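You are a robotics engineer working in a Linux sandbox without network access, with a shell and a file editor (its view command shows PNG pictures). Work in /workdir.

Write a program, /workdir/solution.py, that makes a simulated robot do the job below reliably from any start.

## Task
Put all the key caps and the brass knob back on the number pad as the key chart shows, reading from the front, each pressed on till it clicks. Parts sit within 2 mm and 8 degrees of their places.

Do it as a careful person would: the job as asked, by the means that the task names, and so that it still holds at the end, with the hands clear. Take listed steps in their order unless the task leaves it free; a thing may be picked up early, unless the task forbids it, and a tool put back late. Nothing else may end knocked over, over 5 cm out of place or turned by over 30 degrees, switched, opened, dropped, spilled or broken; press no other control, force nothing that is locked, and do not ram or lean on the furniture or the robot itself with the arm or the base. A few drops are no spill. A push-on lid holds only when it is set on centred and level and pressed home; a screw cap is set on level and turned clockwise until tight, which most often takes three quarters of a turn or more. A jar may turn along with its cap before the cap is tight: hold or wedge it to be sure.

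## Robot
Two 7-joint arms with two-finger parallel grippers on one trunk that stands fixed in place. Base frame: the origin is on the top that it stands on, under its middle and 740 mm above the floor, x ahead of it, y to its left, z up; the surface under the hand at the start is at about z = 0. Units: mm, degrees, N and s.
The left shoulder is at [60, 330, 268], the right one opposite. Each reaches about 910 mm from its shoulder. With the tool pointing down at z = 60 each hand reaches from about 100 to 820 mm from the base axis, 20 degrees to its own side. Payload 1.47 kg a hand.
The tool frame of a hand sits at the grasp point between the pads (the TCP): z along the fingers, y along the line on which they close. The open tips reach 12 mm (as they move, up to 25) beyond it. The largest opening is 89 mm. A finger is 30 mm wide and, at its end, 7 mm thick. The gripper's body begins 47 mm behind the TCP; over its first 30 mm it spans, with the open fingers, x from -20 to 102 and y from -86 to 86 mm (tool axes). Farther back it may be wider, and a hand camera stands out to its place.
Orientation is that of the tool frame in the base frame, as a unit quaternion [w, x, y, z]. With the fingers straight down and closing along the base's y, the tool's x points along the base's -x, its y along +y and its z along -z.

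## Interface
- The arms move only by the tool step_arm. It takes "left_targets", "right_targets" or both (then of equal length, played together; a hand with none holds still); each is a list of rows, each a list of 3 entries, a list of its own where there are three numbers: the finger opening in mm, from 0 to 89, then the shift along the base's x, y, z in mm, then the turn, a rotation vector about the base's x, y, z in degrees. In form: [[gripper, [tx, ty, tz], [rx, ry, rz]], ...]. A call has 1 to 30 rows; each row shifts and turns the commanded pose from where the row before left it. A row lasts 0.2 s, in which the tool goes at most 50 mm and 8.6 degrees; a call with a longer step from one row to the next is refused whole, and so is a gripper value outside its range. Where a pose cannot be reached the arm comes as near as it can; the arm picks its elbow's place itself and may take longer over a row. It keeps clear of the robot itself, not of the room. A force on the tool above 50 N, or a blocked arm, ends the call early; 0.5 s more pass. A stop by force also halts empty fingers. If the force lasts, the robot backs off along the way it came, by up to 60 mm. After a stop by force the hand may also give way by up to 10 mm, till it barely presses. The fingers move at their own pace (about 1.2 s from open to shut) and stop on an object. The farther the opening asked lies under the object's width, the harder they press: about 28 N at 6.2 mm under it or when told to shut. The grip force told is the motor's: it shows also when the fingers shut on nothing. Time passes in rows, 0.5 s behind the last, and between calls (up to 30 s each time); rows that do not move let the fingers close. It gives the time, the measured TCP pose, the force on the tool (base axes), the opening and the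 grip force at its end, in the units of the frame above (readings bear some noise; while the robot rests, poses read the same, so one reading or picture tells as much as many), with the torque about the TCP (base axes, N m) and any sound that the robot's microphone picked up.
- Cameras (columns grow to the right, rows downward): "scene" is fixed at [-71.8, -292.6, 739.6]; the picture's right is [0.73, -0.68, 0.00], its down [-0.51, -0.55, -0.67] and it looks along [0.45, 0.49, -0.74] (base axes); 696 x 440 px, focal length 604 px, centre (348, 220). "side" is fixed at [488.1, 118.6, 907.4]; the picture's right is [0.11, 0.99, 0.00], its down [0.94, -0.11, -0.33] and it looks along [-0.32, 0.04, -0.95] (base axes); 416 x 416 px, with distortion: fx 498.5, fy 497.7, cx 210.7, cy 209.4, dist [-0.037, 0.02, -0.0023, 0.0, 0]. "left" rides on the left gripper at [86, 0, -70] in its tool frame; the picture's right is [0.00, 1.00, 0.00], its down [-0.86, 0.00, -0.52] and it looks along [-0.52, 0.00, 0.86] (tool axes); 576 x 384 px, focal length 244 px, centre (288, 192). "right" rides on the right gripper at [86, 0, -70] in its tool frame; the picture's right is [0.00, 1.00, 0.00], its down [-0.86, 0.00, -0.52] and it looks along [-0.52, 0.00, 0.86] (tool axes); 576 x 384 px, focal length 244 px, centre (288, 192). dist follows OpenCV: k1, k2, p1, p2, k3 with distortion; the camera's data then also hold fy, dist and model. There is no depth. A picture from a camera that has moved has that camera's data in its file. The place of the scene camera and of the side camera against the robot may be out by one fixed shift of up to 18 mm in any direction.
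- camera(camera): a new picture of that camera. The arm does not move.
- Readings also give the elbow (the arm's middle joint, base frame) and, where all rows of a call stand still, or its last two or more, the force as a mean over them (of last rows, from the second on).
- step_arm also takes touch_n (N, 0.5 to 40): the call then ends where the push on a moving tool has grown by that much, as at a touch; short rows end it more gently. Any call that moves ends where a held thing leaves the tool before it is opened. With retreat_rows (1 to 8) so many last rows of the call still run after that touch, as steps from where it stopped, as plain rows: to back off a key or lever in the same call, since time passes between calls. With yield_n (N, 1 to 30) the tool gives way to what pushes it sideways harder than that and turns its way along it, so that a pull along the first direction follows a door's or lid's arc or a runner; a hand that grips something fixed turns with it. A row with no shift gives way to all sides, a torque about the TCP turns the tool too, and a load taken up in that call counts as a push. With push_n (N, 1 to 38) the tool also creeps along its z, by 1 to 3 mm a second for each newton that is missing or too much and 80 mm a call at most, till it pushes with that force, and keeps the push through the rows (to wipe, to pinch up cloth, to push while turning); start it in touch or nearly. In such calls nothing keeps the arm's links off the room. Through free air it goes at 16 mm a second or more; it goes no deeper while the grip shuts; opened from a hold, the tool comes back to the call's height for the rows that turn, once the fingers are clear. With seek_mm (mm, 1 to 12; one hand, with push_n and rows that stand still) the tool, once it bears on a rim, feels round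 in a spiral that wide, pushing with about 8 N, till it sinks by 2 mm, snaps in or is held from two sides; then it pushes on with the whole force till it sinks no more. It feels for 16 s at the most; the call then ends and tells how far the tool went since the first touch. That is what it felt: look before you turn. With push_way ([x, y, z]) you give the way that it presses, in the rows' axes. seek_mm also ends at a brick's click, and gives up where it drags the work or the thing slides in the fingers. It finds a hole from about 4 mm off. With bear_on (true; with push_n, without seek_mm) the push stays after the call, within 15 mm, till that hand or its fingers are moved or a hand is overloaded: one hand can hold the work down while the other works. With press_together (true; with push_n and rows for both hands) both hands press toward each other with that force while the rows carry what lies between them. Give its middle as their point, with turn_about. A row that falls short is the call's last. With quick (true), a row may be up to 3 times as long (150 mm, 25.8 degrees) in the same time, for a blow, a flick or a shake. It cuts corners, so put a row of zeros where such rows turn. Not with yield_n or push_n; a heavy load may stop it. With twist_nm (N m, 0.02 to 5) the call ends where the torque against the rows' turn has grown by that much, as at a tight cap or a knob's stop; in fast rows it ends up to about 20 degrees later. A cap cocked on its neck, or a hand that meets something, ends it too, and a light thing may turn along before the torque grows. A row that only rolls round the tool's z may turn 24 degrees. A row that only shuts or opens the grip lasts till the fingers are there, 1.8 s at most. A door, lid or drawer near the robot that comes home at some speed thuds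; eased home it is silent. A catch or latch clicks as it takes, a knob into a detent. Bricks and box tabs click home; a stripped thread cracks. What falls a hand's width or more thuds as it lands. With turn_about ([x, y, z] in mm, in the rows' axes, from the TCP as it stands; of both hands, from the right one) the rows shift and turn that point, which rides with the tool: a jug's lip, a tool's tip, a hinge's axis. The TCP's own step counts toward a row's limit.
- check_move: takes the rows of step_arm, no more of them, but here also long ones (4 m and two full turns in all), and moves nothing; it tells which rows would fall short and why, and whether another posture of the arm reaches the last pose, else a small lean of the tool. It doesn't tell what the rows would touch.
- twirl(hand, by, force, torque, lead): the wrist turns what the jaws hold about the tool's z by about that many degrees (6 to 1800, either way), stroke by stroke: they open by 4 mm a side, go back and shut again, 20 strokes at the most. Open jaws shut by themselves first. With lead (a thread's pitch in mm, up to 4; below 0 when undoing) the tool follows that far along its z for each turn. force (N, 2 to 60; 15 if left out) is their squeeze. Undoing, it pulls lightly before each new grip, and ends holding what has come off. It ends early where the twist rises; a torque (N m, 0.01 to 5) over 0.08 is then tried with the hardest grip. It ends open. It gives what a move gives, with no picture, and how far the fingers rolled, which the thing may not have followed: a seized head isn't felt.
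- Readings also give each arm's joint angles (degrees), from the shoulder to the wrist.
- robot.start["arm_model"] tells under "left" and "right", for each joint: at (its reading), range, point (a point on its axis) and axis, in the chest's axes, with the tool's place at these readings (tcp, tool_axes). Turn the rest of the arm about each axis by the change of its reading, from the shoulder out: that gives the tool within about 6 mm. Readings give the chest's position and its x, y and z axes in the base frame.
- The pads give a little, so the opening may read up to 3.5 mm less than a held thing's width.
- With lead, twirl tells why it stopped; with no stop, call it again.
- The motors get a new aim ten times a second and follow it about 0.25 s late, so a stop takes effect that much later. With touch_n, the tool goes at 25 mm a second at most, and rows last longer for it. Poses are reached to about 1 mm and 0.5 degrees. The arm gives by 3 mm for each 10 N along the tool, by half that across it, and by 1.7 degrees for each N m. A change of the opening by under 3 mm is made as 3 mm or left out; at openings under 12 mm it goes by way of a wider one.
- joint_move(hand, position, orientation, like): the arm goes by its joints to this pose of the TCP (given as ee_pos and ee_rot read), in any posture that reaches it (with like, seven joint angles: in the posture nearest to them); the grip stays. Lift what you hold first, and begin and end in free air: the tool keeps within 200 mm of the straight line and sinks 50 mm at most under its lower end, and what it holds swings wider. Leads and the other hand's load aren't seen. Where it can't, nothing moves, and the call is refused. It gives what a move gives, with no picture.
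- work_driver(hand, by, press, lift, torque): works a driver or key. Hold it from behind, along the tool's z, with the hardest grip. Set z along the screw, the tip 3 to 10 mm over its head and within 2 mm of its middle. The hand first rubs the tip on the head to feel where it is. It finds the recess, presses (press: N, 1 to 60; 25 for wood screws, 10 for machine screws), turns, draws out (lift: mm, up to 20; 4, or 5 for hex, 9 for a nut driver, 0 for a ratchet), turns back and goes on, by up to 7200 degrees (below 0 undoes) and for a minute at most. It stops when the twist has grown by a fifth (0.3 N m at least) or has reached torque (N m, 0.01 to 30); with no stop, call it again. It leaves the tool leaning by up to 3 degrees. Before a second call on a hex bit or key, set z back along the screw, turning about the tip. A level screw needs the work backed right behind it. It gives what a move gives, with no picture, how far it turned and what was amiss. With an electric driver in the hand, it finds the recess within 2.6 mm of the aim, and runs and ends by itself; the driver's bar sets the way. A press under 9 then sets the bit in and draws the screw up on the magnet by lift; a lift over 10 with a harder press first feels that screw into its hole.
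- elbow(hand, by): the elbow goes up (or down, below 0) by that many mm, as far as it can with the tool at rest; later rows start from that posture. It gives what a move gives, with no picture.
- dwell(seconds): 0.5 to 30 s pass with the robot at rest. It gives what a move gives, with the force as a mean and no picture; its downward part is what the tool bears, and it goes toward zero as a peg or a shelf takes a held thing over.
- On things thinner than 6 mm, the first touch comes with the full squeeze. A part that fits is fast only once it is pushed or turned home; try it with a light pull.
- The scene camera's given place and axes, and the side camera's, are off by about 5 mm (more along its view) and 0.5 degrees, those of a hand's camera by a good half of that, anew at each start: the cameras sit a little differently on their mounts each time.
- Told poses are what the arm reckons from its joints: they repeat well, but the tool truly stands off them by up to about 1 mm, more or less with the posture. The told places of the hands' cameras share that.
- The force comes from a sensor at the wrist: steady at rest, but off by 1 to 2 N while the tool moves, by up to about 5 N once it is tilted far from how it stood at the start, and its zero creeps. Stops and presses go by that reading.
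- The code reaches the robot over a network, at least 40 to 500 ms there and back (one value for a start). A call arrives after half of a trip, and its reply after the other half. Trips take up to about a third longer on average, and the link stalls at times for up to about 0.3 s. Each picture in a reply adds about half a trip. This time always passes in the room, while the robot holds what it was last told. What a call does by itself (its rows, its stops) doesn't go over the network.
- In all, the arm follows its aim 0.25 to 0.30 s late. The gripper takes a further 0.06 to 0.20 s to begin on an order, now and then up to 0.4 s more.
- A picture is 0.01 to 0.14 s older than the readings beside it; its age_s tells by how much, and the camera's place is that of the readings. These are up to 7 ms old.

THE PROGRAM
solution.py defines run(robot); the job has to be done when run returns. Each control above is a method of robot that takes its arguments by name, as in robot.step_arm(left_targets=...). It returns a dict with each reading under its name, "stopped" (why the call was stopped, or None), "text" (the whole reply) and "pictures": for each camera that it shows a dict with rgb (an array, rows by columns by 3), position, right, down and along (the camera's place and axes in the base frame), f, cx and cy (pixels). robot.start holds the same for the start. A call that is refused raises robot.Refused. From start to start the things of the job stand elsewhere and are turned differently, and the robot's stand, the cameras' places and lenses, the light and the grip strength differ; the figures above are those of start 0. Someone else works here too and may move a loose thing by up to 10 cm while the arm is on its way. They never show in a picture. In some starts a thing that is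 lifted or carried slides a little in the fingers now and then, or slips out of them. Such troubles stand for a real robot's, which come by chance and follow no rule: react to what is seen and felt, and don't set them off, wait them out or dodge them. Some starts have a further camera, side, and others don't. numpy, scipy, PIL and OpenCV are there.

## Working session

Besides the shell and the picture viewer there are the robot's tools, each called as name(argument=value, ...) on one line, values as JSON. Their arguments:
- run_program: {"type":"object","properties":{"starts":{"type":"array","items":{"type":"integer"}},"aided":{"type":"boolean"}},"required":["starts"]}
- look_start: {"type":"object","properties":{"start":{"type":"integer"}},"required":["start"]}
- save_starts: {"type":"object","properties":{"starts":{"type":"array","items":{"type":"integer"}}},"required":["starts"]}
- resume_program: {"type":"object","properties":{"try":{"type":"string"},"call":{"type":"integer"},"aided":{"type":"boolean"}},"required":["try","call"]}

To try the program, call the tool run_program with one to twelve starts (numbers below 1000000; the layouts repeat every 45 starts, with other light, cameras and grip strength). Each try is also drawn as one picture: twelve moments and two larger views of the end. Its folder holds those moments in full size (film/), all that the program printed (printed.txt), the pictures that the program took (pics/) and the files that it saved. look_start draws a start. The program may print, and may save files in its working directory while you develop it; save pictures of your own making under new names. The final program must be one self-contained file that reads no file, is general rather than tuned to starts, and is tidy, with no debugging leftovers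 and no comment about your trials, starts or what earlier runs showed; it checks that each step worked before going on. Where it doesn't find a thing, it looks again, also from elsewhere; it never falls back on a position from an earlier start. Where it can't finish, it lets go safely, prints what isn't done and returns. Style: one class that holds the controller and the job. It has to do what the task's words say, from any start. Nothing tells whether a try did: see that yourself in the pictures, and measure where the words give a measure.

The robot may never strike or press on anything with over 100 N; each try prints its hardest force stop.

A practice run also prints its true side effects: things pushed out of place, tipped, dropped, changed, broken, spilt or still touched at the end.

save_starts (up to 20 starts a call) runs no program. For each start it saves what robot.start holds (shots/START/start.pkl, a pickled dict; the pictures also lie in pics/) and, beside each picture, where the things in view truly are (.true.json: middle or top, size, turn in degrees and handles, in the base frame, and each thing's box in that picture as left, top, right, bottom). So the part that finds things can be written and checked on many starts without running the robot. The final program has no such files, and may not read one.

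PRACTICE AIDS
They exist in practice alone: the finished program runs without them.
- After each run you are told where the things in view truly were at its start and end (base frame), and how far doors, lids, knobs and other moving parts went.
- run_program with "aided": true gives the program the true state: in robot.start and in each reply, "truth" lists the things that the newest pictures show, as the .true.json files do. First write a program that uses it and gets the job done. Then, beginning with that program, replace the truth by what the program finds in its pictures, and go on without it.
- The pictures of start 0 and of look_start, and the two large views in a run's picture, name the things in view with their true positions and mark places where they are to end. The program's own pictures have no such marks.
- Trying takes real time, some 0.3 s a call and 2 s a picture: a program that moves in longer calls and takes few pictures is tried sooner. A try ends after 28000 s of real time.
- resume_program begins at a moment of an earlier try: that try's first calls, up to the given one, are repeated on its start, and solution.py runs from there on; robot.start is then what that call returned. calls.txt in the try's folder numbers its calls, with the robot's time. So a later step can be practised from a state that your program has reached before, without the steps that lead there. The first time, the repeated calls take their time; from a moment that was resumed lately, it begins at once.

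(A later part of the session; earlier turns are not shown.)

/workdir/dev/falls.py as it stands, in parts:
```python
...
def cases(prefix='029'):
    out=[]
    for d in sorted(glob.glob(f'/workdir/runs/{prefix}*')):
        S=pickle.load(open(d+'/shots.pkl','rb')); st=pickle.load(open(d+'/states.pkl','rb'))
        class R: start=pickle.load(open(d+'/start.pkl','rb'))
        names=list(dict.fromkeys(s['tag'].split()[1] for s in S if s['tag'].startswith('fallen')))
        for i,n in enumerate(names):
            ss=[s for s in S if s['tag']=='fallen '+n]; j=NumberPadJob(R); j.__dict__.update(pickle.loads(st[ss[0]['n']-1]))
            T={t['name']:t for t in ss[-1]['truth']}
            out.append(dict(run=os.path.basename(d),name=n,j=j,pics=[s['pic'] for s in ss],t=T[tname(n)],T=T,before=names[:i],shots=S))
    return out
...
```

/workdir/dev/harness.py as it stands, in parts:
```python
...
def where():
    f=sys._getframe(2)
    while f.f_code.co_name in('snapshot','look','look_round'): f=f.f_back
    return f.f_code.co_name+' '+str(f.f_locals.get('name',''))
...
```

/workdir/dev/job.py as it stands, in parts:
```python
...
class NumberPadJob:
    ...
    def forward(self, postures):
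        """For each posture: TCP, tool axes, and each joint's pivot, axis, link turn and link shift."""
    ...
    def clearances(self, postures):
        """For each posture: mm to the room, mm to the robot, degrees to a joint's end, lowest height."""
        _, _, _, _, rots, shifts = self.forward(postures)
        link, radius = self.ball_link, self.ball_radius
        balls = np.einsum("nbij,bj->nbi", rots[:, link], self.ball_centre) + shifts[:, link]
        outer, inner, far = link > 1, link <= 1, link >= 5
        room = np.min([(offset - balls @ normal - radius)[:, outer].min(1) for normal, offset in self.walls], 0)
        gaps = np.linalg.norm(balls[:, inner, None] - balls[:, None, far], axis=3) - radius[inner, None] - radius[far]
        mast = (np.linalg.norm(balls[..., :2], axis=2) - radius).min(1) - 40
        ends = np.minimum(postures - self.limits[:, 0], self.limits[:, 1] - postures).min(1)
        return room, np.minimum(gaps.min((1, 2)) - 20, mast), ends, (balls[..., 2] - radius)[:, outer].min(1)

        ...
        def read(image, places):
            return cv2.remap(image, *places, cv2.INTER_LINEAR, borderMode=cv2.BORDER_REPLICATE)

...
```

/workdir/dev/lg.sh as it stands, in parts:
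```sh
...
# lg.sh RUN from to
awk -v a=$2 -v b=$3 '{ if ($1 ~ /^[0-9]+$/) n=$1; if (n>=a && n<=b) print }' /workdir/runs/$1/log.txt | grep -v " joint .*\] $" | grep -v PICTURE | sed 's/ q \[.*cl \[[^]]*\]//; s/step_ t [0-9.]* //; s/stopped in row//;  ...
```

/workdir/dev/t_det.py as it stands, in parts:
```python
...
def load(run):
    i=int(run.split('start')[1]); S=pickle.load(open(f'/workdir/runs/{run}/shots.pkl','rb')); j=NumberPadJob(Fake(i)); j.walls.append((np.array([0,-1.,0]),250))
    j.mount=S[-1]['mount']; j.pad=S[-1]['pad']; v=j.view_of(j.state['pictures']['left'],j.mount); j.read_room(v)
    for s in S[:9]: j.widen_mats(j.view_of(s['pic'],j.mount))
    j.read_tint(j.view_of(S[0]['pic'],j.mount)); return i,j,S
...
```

View /tmp/a.png

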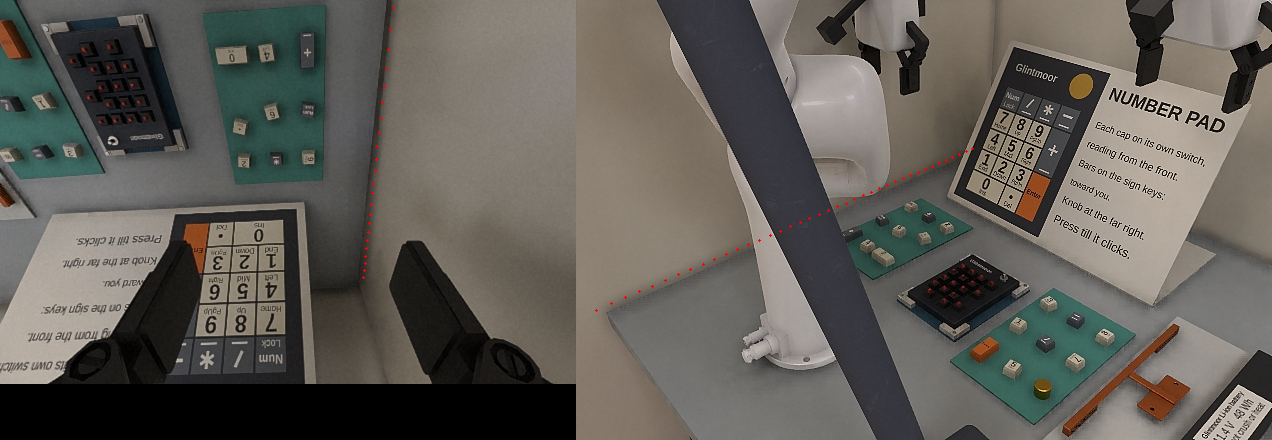

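```bash
cd /workdir; export OMP_NUM_THREADS=1; cat > dev/t_wall.py <<'E'
from falls import *
import job,re; job.print=lambda *a:0
for d in sorted(glob.glob('/workdir/runs/'+sys.argv[1]+'*')):
    try: st=pickle.load(open(d+'/states.pkl','rb')); s0=pickle.load(open(d+'/start.pkl','rb'))
    except OSError: continue
    class R: start=s0
    j=NumberPadJob(R); j.__dict__.update(pickle.loads(st[max(st)]))
    rows=[(int(m[0]),[float(x)+.5*np.sign(float(x)) for x in m[1].split()]) for m in re.findall(r'(\d+) (?:joint|step_) .* q \[(.*?)\]',open(d+'/log.txt').read())][2:]
    q=np.array([r[1] for r in rows]); _,_,_,_,rots,sh=j.forward(q); L=j.ball_link
    B=np.einsum("nbij,bj->nbi", rots[:, L], j.ball_centre) + sh[:, L]; n,o=j.walls[1]; c=o-B@n-j.ball_radius; out=[]
    for l in range(2,7):
        cc=np.where(L==l,c,999); a,b=np.unravel_index(cc.argmin(),cc.shape)
        if cc[a,b]<16: out.append(f"L{l}:{cc[a,b]:.0f}@{rows[a][0]} x{B[a,b,0]:.0f} z{B[a,b,2]:.0f} b{(j.ball_centre[b]-j.pivots[0]).round().astype(int).tolist()} n{(n@rots[a,l]).round(1).tolist()}")
    print(d[14:],'wall %.0f pad %.1f d %.0f'%(np.degrees(np.arctan2(-n[0],n[1])),j.pad[3],o+10-n@j.pad[:3]),' | '.join(out).replace(', ',','))
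E
python dev/t_wall.py '0[23]'
```

```text
023_start3 wall -0 pad 1.0 d 328 
023_start30 wall -4 pad -5.0 d 332 
024_start3 wall -0 pad 0.3 d 327 L5:7@736 x266 z292 b[-25,-28,636] n[0.8,-0.6,0.0]
025_start14 wall 7 pad 6.9 d 326 
025_start20 wall -4 pad -4.0 d 328 
025_start35 wall -2 pad -2.3 d 329 
025_start7 wall 5 pad 2.3 d 326 L3:3@342 x169 z522 b[52,55,293] n[0.4,0.6,-0.7]
026_start14 wall 7 pad 7.0 d 327 
026_start46 wall 4 pad 4.6 d 327 
026_start5 wall 4 pad 4.1 d 329 
026_start51 wall -0 pad 0.5 d 328 L3:14@202 x213 z467 b[-25,50,400] n[-0.4,0.9,-0.2]
026_start53 wall 6 pad 6.1 d 327 
026_start54 wall 4 pad 4.5 d 328 
026_start55 wall -4 pad -3.6 d 329 L5:16@123 x248 z353 b[-25,-28,636] n[0.9,-0.5,-0.0]
026_start57 wall 3 pad 2.7 d 328 
026_start60 wall 1 pad 1.0 d 329 
026_start61 wall 4 pad 4.5 d 328 L6:15@223 x305 z200 b[-61,5,788] n[1.0,0.3,-0.0]
027_start35 wall -2 pad -2.2 d 329 
027_start55 wall -4 pad -3.8 d 319 L6:14@48 x213 z228 b[-189,0,807] n[-0.7,-0.8,0.0]
027_start57 wall 3 pad 2.8 d 328 
028_start2 wall 6 pad 5.9 d 329 L6:16@48 x198 z178 b[-61,-5,788] n[1.0,-0.0,-0.0]
028_start35 wall -2 pad -2.2 d 330 
028_start5 wall 4 pad 3.9 d 330 
028_start57 wall 2 pad 2.5 d 329 L3:14@441 x159 z500 b[52,55,293] n[-0.2,0.9,-0.4]
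029_start0 wall -4 pad -5.0 d 328 
029_start1 wall 4 pad 4.2 d 327 
029_start10 wall -3 pad -3.3 d 329 L5:15@158 x250 z351 b[-25,-28,636] n[0.8,-0.5,-0.0]
029_start13 wall 4 pad 3.8 d 326 
029_start17 wall -1 pad -1.3 d 317 
029_start21 wall -3 pad -2.9 d 327 L5:14@102 x328 z280 b[-25,-28,636] n[0.7,-0.7,0.0]
029_start26 wall -2 pad -4.7 d 331 
029_start31 wall -0 pad 0.5 d 328 
029_start38 wall 5 pad 4.7 d 328 
029_start4 wall 6 pad 4.7 d 325 
029_start44 wall 2 pad 2.3 d 328 
029_start8 wall 6 pad 6.3 d 329 
030_start0 wall -4 pad -4.8 d 328 L4:15@628 x335 z352 b[-25,48,636] n[-0.3,0.9,0.3] | L6:5@445 x449 z157 b[-101,52,830] n[0.4,0.9,0.0]
030_start10 wall -3 pad -3.3 d 330 
030_start13 wall 4 pad 3.7 d 326 L6:12@570 x215 z266 b[-101,-52,830] n[-0.4,-0.9,-0.0]
030_start21 wall -3 pad -2.9 d 328 
030_start31 wall -0 pad 0.7 d 327 
030_start38 wall 5 pad 4.6 d 328 
030_start4 wall 6 pad 4.8 d 325 
030_start44 wall 2 pad 2.3 d 328 
031_start50 wall 4 pad 3.9 d 328 
031_start63 wall -2 pad -2.8 d 327 L5:14@652 x259 z349 b[-25,-28,636] n[0.6,-0.8,-0.0]
031_start64 wall -4 pad -4.3 d 328 L3:4@678 x86 z526 b[52,55,293] n[-0.1,0.9,-0.4] | L6:9@477 x334 z201 b[-61,5,788] n[1.0,0.2,0.0]
031_start68 wall -4 pad -4.2 d 328 L6:14@581 x301 z284 b[-189,0,806] n[-0.9,0.5,0.0]
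031_start69 wall -1 pad -0.5 d 329 L3:5@93 x65 z528 b[52,55,293] n[-0.0,0.9,-0.4]
031_start70 wall 2 pad 2.2 d 328 
031_start72 wall 5 pad 4.4 d 328 L3:1@260 x177 z479 b[52,55,293] n[0.3,0.6,-0.8] | L6:13@698 x272 z159 b[-101,-52,830] n[-0.1,-1.0,0.1]
031_start80 wall -2 pad -2.0 d 329 
031_start81 wall 6 pad 5.9 d 329 L3:8@273 x163 z478 b[52,55,293] n[0.2,0.6,-0.8]
031_start86 wall -2 pad -1.4 d 327 L3:9@531 x167 z488 b[52,55,293] n[0.1,0.7,-0.7]
031_start87 wall 3 pad 2.6 d 329 L3:14@271 x62 z514 b[52,55,293] n[-0.2,0.9,-0.4] | L6:13@59 x271 z183 b[-189,0,806] n[-0.9,0.5,0.0]
031_start88 wall -5 pad -5.6 d 326 L3:12@313 x105 z511 b[52,55,293] n[-0.1,0.9,-0.5] | L6:13@66 x361 z98 b[-101,-52,830] n[-0.5,-0.9,0.0]
```

```bash
cd /workdir && wc -l dev/job.py && sed -n 1,420p dev/job.py
```

```text
1463 dev/job.py
"""Puts the key caps and the brass knob back on the number pad, with the left arm and its camera."""
import base64
import zlib
from collections import Counter, namedtuple
from itertools import product

import cv2
import numpy as np
from scipy.optimize import least_squares
from scipy.spatial import ConvexHull
from scipy.spatial.transform import Rotation

# The key chart: row from the back and column from the left of each key's switch.
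CHART = {
    "lock": (0, 0), "divide": (0, 1), "times": (0, 2), "minus": (0, 3),
    "seven": (1, 0), "eight": (1, 1), "nine": (1, 2), "plus": (1.5, 3),
    "four": (2, 0), "five": (2, 1), "six": (2, 2),
    "one": (3, 0), "two": (3, 1), "three": (3, 2), "enter": (3.5, 3),
    "zero": (4, 0.5), "dot": (4, 2),
}
PITCH = 19.05
# Places on the pad: x to its back, y to its left.
SEATS = {name: np.array([2 - row, 1.5 - column]) * PITCH for name, (row, column) in CHART.items()}
SHAFT = np.array([65.1, -28.6])
# Where a held part is tried on its stem, one after the other: mm along the tool's x and y.
FEELERS = [(0, 0), (1.3, 0), (-1.3, 0), (0, 1.3), (0, -1.3), (2, 1.2), (2, -1.2), (-2, 1.2), (-2, -1.2)]
KNOB = "knob"
DARK_CAPS = ("lock", "divide", "times", "minus", "plus")
# A part's top face: mm along its legend and across it. A cap's foot is larger by SKIRT.
TOPS = {name: (14.8, 14.8) for name in CHART}
TOPS.update({"zero": (33.8, 14.8), "plus": (14.8, 33.8), "enter": (14.8, 33.8), KNOB: (19.4, 19.4)})
SKIRT = 3.2
# A part's colour: lowest and highest hue in degrees, lowest and highest saturation.
COLOURS = {name: (0, 360, 0, 0.22) if name in DARK_CAPS else (12, 80, 0.055, 0.32) for name in CHART}
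COLOURS.update({"enter": (8, 36, 0.45, 1), KNOB: (34, 66, 0.38, 1)})
# Least likeness to its pattern at which a part counts as seen.
LIKENESS = {name: 0.89 for name in CHART}
LIKENESS.update({"enter": 0.66, "lock": 0.85, KNOB: 0.87})

# The caps' legends in the chart's order, one below the other, 14 mm square (plus: 32 mm high):
# 2.5 pixels a millimetre, ink from 0 to 7, packed with zlib.
LEGENDS = """
eNrtXImW3CgMtA7w///x6gB8IdQvnc0kM+2X9CRjNcYYSqWS8Lb9zAMZ7RNCCyh7kbO848KkVhaTihuKFRBsgKBNI1OzKaXIaTGBWmGjnTeqRb8nf6m1
UrDor3FTE1STnYFrQdLm3UTPq0nprey0oZyGWqD1Rc24megpNUe5yDCxHtTaWxkmfDWRO9cu70xFTukAaJ+OCxX5pGrfrIULHRcqbTwBxqd+yF//Af3U
9zyAnvPs9issj/un2yTEgt4Y6yRClulEbJPruFA1Ey6I+oeoiDXwuSE0E5CnszHJ9zd54HyxaH2xtuSMzTQqha4zHPunNOKtFOLzkoDKSAQks9X7Iv9l
+e/5Sto8g3RQ78juS8YF+Hqp2Y/vMzUwuyMYgBCDVt33sm6H9z1pRRqpWSNiwkkjNe1JrVkjRa7zbk8ErPaCSxN6pZFas0bkduDtRva8kewBygrMHqCi
B/4kd06CcfcDHwP7OK7DqC5XXXP7NDd9f1wwO74HQGE2Y3TeJTa07zUzqYtW3Ccor1CqwLO1wraE3AR5hpkgMFnVKfrHDDOB/QGX/qhpNiLK0ZpFYYyI
pLdS4nUN3YQgGnvuXZHrwPQqo7/6j0lnDDgqS5cLi/H0posOC6A+RhAo2nmGydo2+jOSbs3u2iZ8M1nxuZcmQ2oizIa+CRuA6Uhecex2lBshazhW+0ed
4JhyxuNoTdL2OX5qrJu4xkZdLscTPp4mNTd5tIKnQzuCP4un/ORJ9wuMbOue83Q8CPTfxche6Ad35mHHdP5fhmbuIXVo1EGoy4+cqAswYKRrHXdo+JmR
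O4kts8gkjQpdW8oCx6Sv+EIjWcincXDJe5LcjgbT6Zik0Vp+naY0JiF53pUXxi01QWb+HxeYhSHrWMRNVBwjdMlVDjDnAofuBhoDo/Bd3IgklhBEUsF3
CGnI4n1UXNP14VZC1S9am6l3OExgkxaBxOS4UjfBYUJqcr4B6iak3m60In0Z6uDQS3sUZv+WP18cXaZgajFSFLX0Sae0YI+VD5W1WHXzeDFx9wzhUjlW
iCo1EGFPYqKCEyfLFtsqWgl2GmMJ8y7TwPJAMUP3hQWbwF5qFHwa4OoSiPFBb5ou/Q5vaAEzNNjewqRmrRxoSRFYgU4CnfU6OtEDUIenTGCh/IEE/iYD
MC41DyJ8b4HhlonVhiayrBdLyU0UmojCvjaTaybg2hfDIM1CxCbSD1XiF62ADopaZYKQNpSqSn9N7J0AGRCvJJo27WzBxpPOJiaXhUyvC8kedtnDBdtJ
VMimXljTUI/0YrTURisxeqhiNNgFR/zGmoFY8DdtyuAwzgmQj24hjpmOyWTiRXhFhvw5c0qGYiY6pkpMZ7GxZQgfoydrxOOXBSd237gvMxgGZLWucMyX
7C/jGGgcfs67wQQ2jLUYLbHpS48FZRlwNDJmJrL0Nby/JBzVy6Nmg40pqbmcv5qQnzeC5BfCGx3Elh7VKyiBMgp3hbMGO5Y4FfqlvaC50oDOwVzSDJ71
wSo3/MbZ68/xOT7HBYs4oy8K7plJmrM3k+03mNR3TJpiZerLXLyClugqHpXMxCvcbxLwUzJSk/0kIovJQ45uKQu7kB/4lLZu8SDE6ko+dLX+jgfw0mSo
8PZ8AYSPH/ocn+NzDInxcdwLVxx0T1mFBzZDvefvnirNVyRb8ovAM0/+9ALzgodzwFYTCV1zJEmVHtVlBOuXoSSCtcrjZQRLFruuTNCFzEXOphU4A8fj
Qi7pQZxNgdLOcKzddg8ddtdSMSbiqxCBsyCLbsSC5kJEPabw7L6BeupZL5SEzLmEsHEypVz6yEyI+ffIZBAofmdKCxNJrqchLETW4t2nUt9M0MJ75Fnl
vJuAFmeR65TBhVwG0CA9NGnhPAatWFrEP3EqiCp1VxHTYne9468tM1DC1o5YybfDJDKMFv0+AJyjCVlVc1L4j+YUp5nE12b+KybY5bgQPKpWjpdYpbea
NZcGo/yRV75ZWBJ1SoGbbSaUMK1zVv1y7TAfxNzkEGDvs3dkWMP88ugkLDJiOmaa44xvyDTtdXaupfgUL2E1w125e8PJXxBssk68NhTGVJkse68YxUK2
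5US1vWePDNx0j47013bqwMxLKKUCz7fMTTZf0k1AnKCUqZOGcoh9d9DTRG/K08XSnQnugiWB2w4axLxI90+gWUbHkJJUykYlSaWYNL5OpZj2Dsv1OgT8
BRzuv54ouBAYaN4mpn3F+E0NK4VpVJ6HOzTIq38tV77H+RiGLnxAxHRx4AuuTUKUOsYlNDlGNy7ZGc8o7K4/aV2LC2TG4gxxtcHCRm2vZVm+YmWJ8M7a
gDUhU5y8ZRQeVZLQGIulS0izKncCQ5YuNhSy6hPPpdxNFC4chRxI7jdmOxa99l9zMpoyuZt43nkDg9PNylJCEDo2EcDCUfw12lUeV1JJSrPalFpwHPaQ
ZNGKRhG4rAETvqEprFV1nU8QTgvwvqVJXmG3/6kLLU26wq7OAiCUGErf7DEFKqhDv9mD24LzPoLya6X/iHd3dscX4S43E3jU5o4NwT3hi1MTo2RG13Qr
6cOk6PYu8JI/wzl49sVL5dzEKdnDpGtlbgLT7oKHlltEyaBVMjdYREKkJBb/eryTkeW13IFeLlVj1oa1K4iRD277ixQ0Q2ffvx0Xzip3hHWQNXD7t5TF
QrqsgbOQ0CyWtCK3MAaTWdT1ajYLzCyyLagpzDnHXOm/tqNklOyXAMdOevR0wsCl/n/e7bUWnYakyERJUKUYYO+LACs3Pl5vcHyvVySDlbxosYzulRes
OEp8ncBZobExMy809lpgOJBJXIi5ci180WpAr6a5VSSTgxgZm1JExROYGZAyugrnAa7u3NdW+nOAvhvDf1iQayRxGnf/MfwCrw5K+FhdFXX2Ir29rlDK
N4aGDl9Qah8lbbT286+hVKoBp5X5kFAYsvK61cr2bbGYhboWX655AeevEDCAz3XGqMBxxBFRpfYJpDgq5h7vQohVP8dcH7tYIxsY9aZGlk3vdShiFKhz
/Zkzd2LkkquVx9EokzjpVi43QUsEKEBdY0swAXmzwrxucg/52O7D6ozVRGuF4WrSBDFpRdUKAyK6t9LkVlLWJTCM2xa8HwZwy7YAA+FnI+H/g8mJb8Rj
Xk65rr43yNMwrXy09FcBHZOzI4XW/MjputsblNjk0YZY2or6Sv3ZXmCkL00qAGNV1opuoi8rIvOvco4qwFja/X1K+gthUlzMRB3pgF8nNtbKpq1Ue4mO
/mbUKZWqvMSa1XMkJ/StONRf3dMCHsTj9UfH9qRP6c7n+E74oKHl2u1xXRIyJwLCKOpi76HFiyaehCyoJ+MXhf1Dp+aIkR2C+MqkLfNQkDtO/BMmL9zR
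MajhuMAQ++OcCrVntNjBa8TRnzTH8ady+LreN1GTDFPXyd7So/PvvvImJuM+7h2iHBKCb1jFLutPWnH6hxQL9AidAkKU5cDRii1umHe3mQAEG8mOCyHl
1OzjE/9pEug7s5L4tezZ1nKy19ksg0Y23XudkamL+pjD3+QBLP2kzT6GO3COuKZK2WlHxGxRm6iugpOTX5q20hCE0PfnxyZeSja/UDPR119SYEJNC/MH
PW9F1TNT7brq/3RqLbwBz0Dge87gcfwHR3pDHQ==
"""

# Every other row first: there the fingers have room, and these caps then guide those between them.
ORDER = sorted(CHART, key=lambda name: (CHART[name][0] % 1, CHART[name][0] % 2)) + [KNOB]

# Heights above the desk and of the parts, in mm.
MAT_TOP = 4.0
CAP_HEIGHT, KNOB_HEIGHT, KNOB_CHAMFER = 12.0, 15.0, 2.0
CAP_TOP, KNOB_TOP = 16.0, 19.0
STEM_MIDDLE, STEM_TOP, SHAFT_TOP = 26.5, 29.3, 30.3
RESTING_TOP, SEATED_TOP = 38.1, 37.0
TRAVEL_Z = 105.0
TRAVEL_FLOOR = 58.0
# Longest stage of a joint move, in mm. Short ones keep the arm on the planned way, and slow with a part in hand.
STAGE, STAGE_LADEN = 170.0, 35.0

# The pad, its cradle and its switches as blocks: x and y on the pad, half length, half width, height.
PAD_BLOCKS = [(11, 0, 78, 58, 3), (11, 0, 67, 47, 19), (*SHAFT, 6, 6, 22), (*SHAFT, 3, 3, SHAFT_TOP)]
PAD_BLOCKS += [(11 + x, y, 15, 15, 13) for x in (-63, 63) for y in (-43, 43)]
PAD_BLOCKS += [(*seat, half, half, top) for seat in SEATS.values() for half, top in ((7, 25), (2.5, STEM_TOP))]

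# Outline of the arm, stretched upward, from the shoulder: link, radius, centre line.
ARM_OUTLINE = [
    (0, 52, [(0, 0, -250), (0, 0, 0)]),
    (1, 56, [(0, 0, 0), (0, -65, 0), (0, -62, 130), (0, 0, 150)]),
    (2, 58, [(0, 0, 190), (52, -22, 293), (52, 20, 293)]),
    (3, 58, [(52, 55, 293), (-25, 50, 400), (-25, 0, 410), (-25, 0, 470)]),
    (4, 45, [(-25, 0, 470), (-25, 48, 560), (-25, 48, 636)]),
    (5, 43, [(-25, 40, 636), (-25, -28, 636), (-25, 0, 636), (-101, 0, 690)]),
    (5, 42, [(-101, 0, 630), (-101, 0, 730)]),
]
# Outline of the hand in the tool frame: radius, centre; mirrored in y.
HAND_OUTLINE = [
    (19, (88, 0, -76)), (12, (60, 0, -97)), (22, (-40, 5, -94)), (36, (0, 22, -70)),
    (38, (0, 14, -120)), (16, (0, 52, -52)), (18, (0, 28, -15)), (8, (0, 8, 18)),
]
DOWN = np.diag([-1.0, 1.0, -1.0])
UP = np.array([0.0, 0.0, 1.0])
CUBE_TURNS = Rotation.create_group("O").as_matrix()

# To set a part on: the tool's turn against it, its offset along the fingers' width, and the tool's yaw at the pad.
Grip = namedtuple("Grip", "turn offset seat_yaw")
# To move a part however it lies: the tool's yaw, lean and place, the openings to and at the grip, the lean to let go.
Hold = namedtuple("Hold", "yaw lean position opening width last_lean")
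# A part's shape: corners, faces' normals, edges with the two faces at each, surface points with their faces and shades.
Solid = namedtuple("Solid", "corners normals edges sides points faces shades matte")


class Setback(Exception):
    """A step did not work out."""


def turn(axis, degrees):
    return Rotation.from_euler(axis, degrees, degrees=True).as_matrix()


def facing(yaw, lean=0.0):
    """Tool orientation with the fingers down, leaning about the line on which they close."""
    return turn("z", yaw) @ DOWN @ turn("y", lean)


def heading(yaw):
    return np.array([np.cos(np.radians(yaw)), np.sin(np.radians(yaw))])


def tip_reach(opening):
    """How far the fingertips stand beyond the TCP."""
    return 55 * np.sqrt(1 - ((opening - 18) / 110) ** 2) - 30


def wrap(degrees):
    return (degrees + 180.0) % 360.0 - 180.0


def project(view, points):
    seen = (points - view["position"]) @ view["axes"].T
    return seen[..., :2] / np.maximum(seen[..., 2:], 1.0) * view["f"] + view["centre"]


def unproject(view, pixels, height):
    rays = np.c_[(pixels - view["centre"]) / view["f"], np.ones(len(pixels))] @ view["axes"]
    return view["position"] + rays * ((height - view["position"][2]) / np.minimum(rays[:, 2:], -1e-3))


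def in_sight(view, points, margin):
    """Whether points show in the picture, so many pixels clear of its edge and of the shut fingers."""
    column, row = project(view, points).T
    aside = np.abs(column - view["centre"][0])
    return (aside < view["centre"][0] - margin) & (row > margin) & (row < np.clip(200 + 0.7 * aside, 234, 285) - margin)


def sample(view, image, points):
    """The image's values at a grid of points in the room; NaN outside the picture."""
    pixels = project(view, points).astype(np.float32) - 0.5
    return cv2.remap(image, pixels[..., 0], pixels[..., 1], cv2.INTER_LINEAR, borderValue=(np.nan,) * 3)


def top_view(view, image, centre, yaw, size, scale):
    """The level plane through centre as seen from above, with yaw pointing right; scale in pixels a mm."""
    across, down = ((np.arange(round(mm * scale)) - (round(mm * scale) - 1) / 2) / scale for mm in size)
    right, up = np.r_[heading(yaw), 0], np.r_[heading(yaw + 90), 0]
    return np.nan_to_num(sample(view, image, centre + across[:, None] * right - down[:, None, None] * up))


def has_colour(rgb, name):
    """Which pixels have the colour of a part."""
    low_hue, high_hue, palest, deepest = COLOURS[name]
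    return cv2.inRange(cv2.cvtColor(rgb, cv2.COLOR_RGB2HSV), (low_hue, palest, 12.0), (high_hue, deepest, 999.0)) > 0


def correlate(image, pattern):
    return cv2.matchTemplate(image, pattern, cv2.TM_CCOEFF_NORMED)


def correlate_shaded(image, pattern):
    """Like correlate, but blind to shading that varies smoothly over the pattern."""
    image = np.log(image + 10)
    image -= image.mean()
    rows, columns = np.indices(pattern.shape) / len(pattern)
    shapes = [rows ** a * columns ** b for a in range(3) for b in range(3 - a)] + [pattern]
    basis, weights = np.linalg.qr(np.reshape(shapes, (7, -1)).T)
    basis = np.float32(basis * np.sign(np.diag(weights))).T
    *shading, shared = (cv2.matchTemplate(image, shape.reshape(pattern.shape), cv2.TM_CCORR) for shape in basis)
    energy = cv2.matchTemplate(image ** 2, np.ones_like(pattern), cv2.TM_CCORR) - np.square(shading).sum(0)
    return shared / np.sqrt(np.maximum(energy, 0.1))


def summit(values, index):
    """Where a parabola through a highest value and its neighbours peaks."""
    if not 0 < index < len(values) - 1:
        return float(index)
    before, top, after = values[index - 1:index + 2]
    return index + 0.5 * (before - after) / min(before - 2 * top + after, -1e-9)


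class NumberPadJob:
    def __init__(self, robot):
        self.robot = robot
        self.state = robot.start
        self.aim, self.aim_rot = self.position, self.rotation
        self.opening = self.state["left_opening"]
        self.clicks = 0
        self.mount = np.zeros(6)
        self.overview = robot.start["pictures"]["left"]
        self.ahead = 0.0
        self.walls = []
        self.mats = []
        self.pad = None
        self.tint = np.ones(3, np.float32)
        self.patterns = {}
        self.loose = {}
        self.fallen = {}
        self.seated = set()
        self.last_seen = {}
        self.failures = Counter()
        self.random = np.random.default_rng(0)
        self.read_legends()
        self.read_arm_model()

    # ---------------------------------------------------------------- readings

    @property
    def position(self):
        return np.array(self.state["left_ee_pos"])

    @property
    def rotation(self):
        return Rotation.from_quat(np.roll(self.state["left_ee_rot"], -1)).as_matrix()

    @property
    def joints(self):
        return np.array(self.state["left_joint angles"])

    # ---------------------------------------------------------------- arm model and planning

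    def read_arm_model(self):
        model = self.state["arm_model"]["left"]
        chest, origin = np.array(self.state["chest axes"]), np.array(self.state["chest position"])
        self.limits = np.array(model["range"])
        self.pivots = model["point"] @ chest + origin
        self.axes = model["axis"] @ chest
        self.axes /= np.linalg.norm(self.axes, axis=1, keepdims=True)
        self.tcp = model["tcp"] @ chest + origin
        self.tool = Rotation.from_matrix((model["tool_axes"] @ chest).T).as_matrix()
        stretched = self.forward(-np.array([model["at"]]))
        self.tcp, self.tool, self.pivots, self.axes = (part[0] for part in stretched[:4])
        balls = [(6, radius, *(self.tcp + self.tool @ (x, side * y, z)))
                 for radius, (x, y, z) in HAND_OUTLINE for side in (-1, 1)]
        for link, radius, line in ARM_OUTLINE:
            for a, b in zip(line, line[1:]):
                count = 2 + int(np.linalg.norm(np.subtract(a, b)) // 40)
                balls += [(link, radius, *(self.pivots[0] + point)) for point in np.linspace(a, b, count)]
        balls = np.unique(np.round(balls), axis=0)
        self.ball_link, self.ball_radius, self.ball_centre = balls[:, 0].astype(int), balls[:, 1], balls[:, 2:]

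    def forward(self, postures):
        """For each posture: TCP, tool axes, and each joint's pivot, axis, link turn and link shift."""
        rot, shift = np.tile(np.eye(3), (len(postures), 1, 1)), np.zeros((len(postures), 3))
        links = []
        for pivot, axis, angle in zip(self.pivots, self.axes, np.radians(postures).T[:, :, None, None]):
            cross = np.cross(np.eye(3), axis)
            moved = rot @ pivot + shift
            rot = rot @ (np.eye(3) + np.sin(angle) * cross + (1 - np.cos(angle)) * (cross @ cross))
            shift = moved - rot @ pivot
            links.append((moved, rot @ axis, rot, shift))
        return (rot @ self.tcp + shift, rot @ self.tool, *(np.stack(part, 1) for part in zip(*links)))

    def inverse(self, position, rotation, postures, keep_wrist):
        """Draws the postures to a tool pose; also tells which of them got there."""
        postures = np.array(postures, float)
        for _ in range(25 if keep_wrist else 12):
            tcp, tool, pivots, axes, _, _ = self.forward(postures)
            miss = np.c_[(position - tcp) / 300, Rotation.from_matrix(rotation @ tool.transpose(0, 2, 1)).as_rotvec()]
            jacobian = np.concatenate([np.cross(axes, tcp[:, None] - pivots) / 300, axes], 2)
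            if keep_wrist:
                jacobian[:, 4] = 0
            normal = jacobian.transpose(0, 2, 1) @ jacobian + 1e-4 * np.eye(6)
            step = (jacobian @ np.linalg.solve(normal, miss[..., None]))[..., 0]
            postures += np.degrees(step / np.maximum(1, np.abs(step).max(1, keepdims=True) / 0.4))
        return postures, np.abs(miss).max(1) < 2e-3

    def postures_for(self, position, rotation):
        """The arm's postures for a tool pose, all round the roll of the forearm."""
        away = position - self.pivots[0]
        bearing = -np.degrees(np.arctan2(away[1], away[0]))
        seeds = np.array([[bearing - twist, 10, twist, 140, roll, bend, 0]
                          for roll in range(-160, 161, 10) for bend in (-35, 35) for twist in (-50, 50)], float)
        offset = rotation @ self.forward(seeds)[1].transpose(0, 2, 1)
        seeds[:, 6] = np.degrees(np.arctan2(offset[:, 1, 0], offset[:, 0, 0]))
        postures, reached = self.inverse(position, rotation, seeds, keep_wrist=True)
        postures = postures[reached]
        postures = np.vstack([postures, postures * [1, -1, 1, 1, 1, 1, 1] + [180, 0, 180, 0, 0, 0, 0]])
        postures[:, ::2] = wrap(postures[:, ::2])
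        return postures[np.unique(np.round(postures / 3), axis=0, return_index=True)[1]]

    def clearances(self, postures):
        """For each posture: mm to the room, mm to the robot, degrees to a joint's end, lowest height."""
        _, _, _, _, rots, shifts = self.forward(postures)
        link, radius = self.ball_link, self.ball_radius
        balls = np.einsum("nbij,bj->nbi", rots[:, link], self.ball_centre) + shifts[:, link]
        outer, inner, far = link > 1, link <= 1, link >= 5
        room = np.min([(offset - balls @ normal - radius)[:, outer].min(1) for normal, offset in self.walls], 0)
        gaps = np.linalg.norm(balls[:, inner, None] - balls[:, None, far], axis=3) - radius[inner, None] - radius[far]
        mast = (np.linalg.norm(balls[..., :2], axis=2) - radius).min(1) - 40
        ends = np.minimum(postures - self.limits[:, 0], self.limits[:, 1] - postures).min(1)
        return room, np.minimum(gaps.min((1, 2)) - 20, mast), ends, (balls[..., 2] - radius)[:, outer].min(1)

    def strain(self, postures, slack):
        """How cramped each posture is, with so many mm more kept from the room; infinite where it is not safe."""
        room, body, ends, _ = self.clearances(postures)
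        room = room - slack
        elbow = self.forward(postures)[2][:, 3, 2]
        lack = np.maximum(0, [1 - room / 40, 1 - body / 25, 1 - ends / 30, 1 - np.abs(postures[:, 1]) / 12,
                              (520 - elbow) / 200])
        return np.where((room > 6) & (body > 4) & (ends > 10), [4, 1, 2, 0.3, 0.6] @ lack ** 2, np.inf)

    def plan(self, rotation, *stops, slack=0.0, after=None):
        """The best posture at the first stop from which the tool can slide to the others, and its cost."""
        first = postures = self.postures_for(stops[0], rotation)
        if not len(first):
            return np.inf, None
        cost = self.strain(first, slack)
        for stop in stops[1:]:
            postures, reached = self.inverse(stop, rotation, postures, keep_wrist=False)
            cost = np.where(reached, np.maximum(cost, self.strain(postures, slack)), np.inf)
        cost += np.abs(first - (self.joints if after is None else after)) @ [1, 1, 1, 1, 1.5, 1.5, 0.3] / 1000
        return cost.min(), first[cost.argmin()] if np.isfinite(cost.min()) else None

    def way_length(self, *postures):
        """How far the TCP travels in straight joint moves through the postures."""
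        way = np.vstack([np.linspace(a, b, 16) for a, b in zip(postures, postures[1:])])
        return np.linalg.norm(np.diff(self.forward(way)[0], axis=0), axis=1).sum()

    def route(self, goal, berth):
        """Postures that lead to the goal in straight joint moves, clear of the room and so many mm clear of the robot."""
        start, random = self.joints, self.random
        ends = np.array(self.clearances(np.array([start, goal]))).min(1)
        least = np.minimum([20, berth, 8, TRAVEL_FLOOR], ends - [3, 3, 3, 1])

        def is_clear(a, b):
            way = np.linspace(a, b, 3 + int(np.abs(a - b).max() / 4))
            tilt = self.forward(way)[1][:, 2, 2].max()
            return tilt < -0.3 and (np.array(self.clearances(way)).min(1) > least).all()

        def shortened(way):
            for index in random.integers(1, len(way) - 1, 250):
                before, after, via = way[index - 1], way[index + 1], way[index] + random.normal(0, 8, 7)
                shorter = self.way_length(before, via, after) < self.way_length(before, way[index], after)
                if shorter and is_clear(before, via) and is_clear(via, after):
                    way[index] = via
            return way

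        if is_clear(start, goal):
            return [goal]
        trees = [[[start]], [[goal]]]
        for spread in np.repeat([10, 20, 30, 45, 60], 12):
            vias = start + random.random((40, 1)) * (goal - start) + random.normal(0, spread, (40, 7))
            vias = vias[(np.array(self.clearances(vias)).T > [30, berth + 8, 15, 90]).all(1)]
            for via in vias[:12]:
                ways = [next((way for way in tree[:1] + tree[:0:-1][:3] if is_clear(way[-1], via)), None) for tree in trees]
                if ways[0] and ways[1]:
                    return shortened(ways[0] + [via] + ways[1][::-1])[1:]
                for tree, way in zip(trees, ways):
                    if way:
                        tree.append(way + [via])
        return []

    # ---------------------------------------------------------------- motion

    def slide(self, position=None, rotation=None, opening=None, step=30.0, rest=0, **options):
        """Moves the tool straight. Tells whether it was stopped on the way."""
        position = self.aim if position is None else np.array(position, float)
        rotation = self.aim_rot if rotation is None else rotation
        self.opening = self.opening if opening is None else float(opening)
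        shift = position - self.aim
        swing = Rotation.from_matrix(rotation @ self.aim_rot.T).as_rotvec(degrees=True)
        count = int(np.clip(np.ceil(max(np.linalg.norm(shift) / step, np.linalg.norm(swing) / 6)), 1, 30 - rest))
        rows = [[self.opening, (shift / count).tolist(), (swing / count).tolist()]] * count
        rows += [[self.opening, [0, 0, 0], [0, 0, 0]]] * rest
        self.state = self.robot.step_arm(left_targets=rows, **options)
        self.clicks += "snap" in self.state["text"]
        short = np.linalg.norm(position - self.position) > 5 + np.linalg.norm(self.state["left_wrist_force"]) / 2
        if "out of reach" in self.state["text"] or short and not self.state["stopped"]:
            self.aim, self.aim_rot = self.position, self.rotation
            raise Setback("a pose was out of reach")
        if not self.state["stopped"]:
            self.aim, self.aim_rot = position, rotation
        elif "as much as was asked" in self.state["text"]:
            done = (self.position - self.aim) @ shift / max(shift @ shift, 1e-6)
            self.aim = self.aim + done * shift
            self.aim_rot = Rotation.from_rotvec(np.clip(done, 0, 1) * swing, degrees=True).as_matrix() @ self.aim_rot
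        else:
            self.aim, self.aim_rot = self.position, self.rotation
            raise Setback(self.state["stopped"])
        return bool(self.state["stopped"])

    def approach(self, position, rotation=None, step=30.0):
        """Moves through what should be free air, ready to stop at a touch."""
        if self.slide(position, rotation, step=step, touch_n=5):
            raise Setback("something stands in the way")

    def feel_down(self, reach, force=1.5):
        """Lowers the tool till it bears lightly on something. Gives its height there."""
        if not self.slide(self.aim - reach * UP, step=0.6, touch_n=force):
            raise Setback("nothing was felt below the fingers")
        return self.position[2]
```

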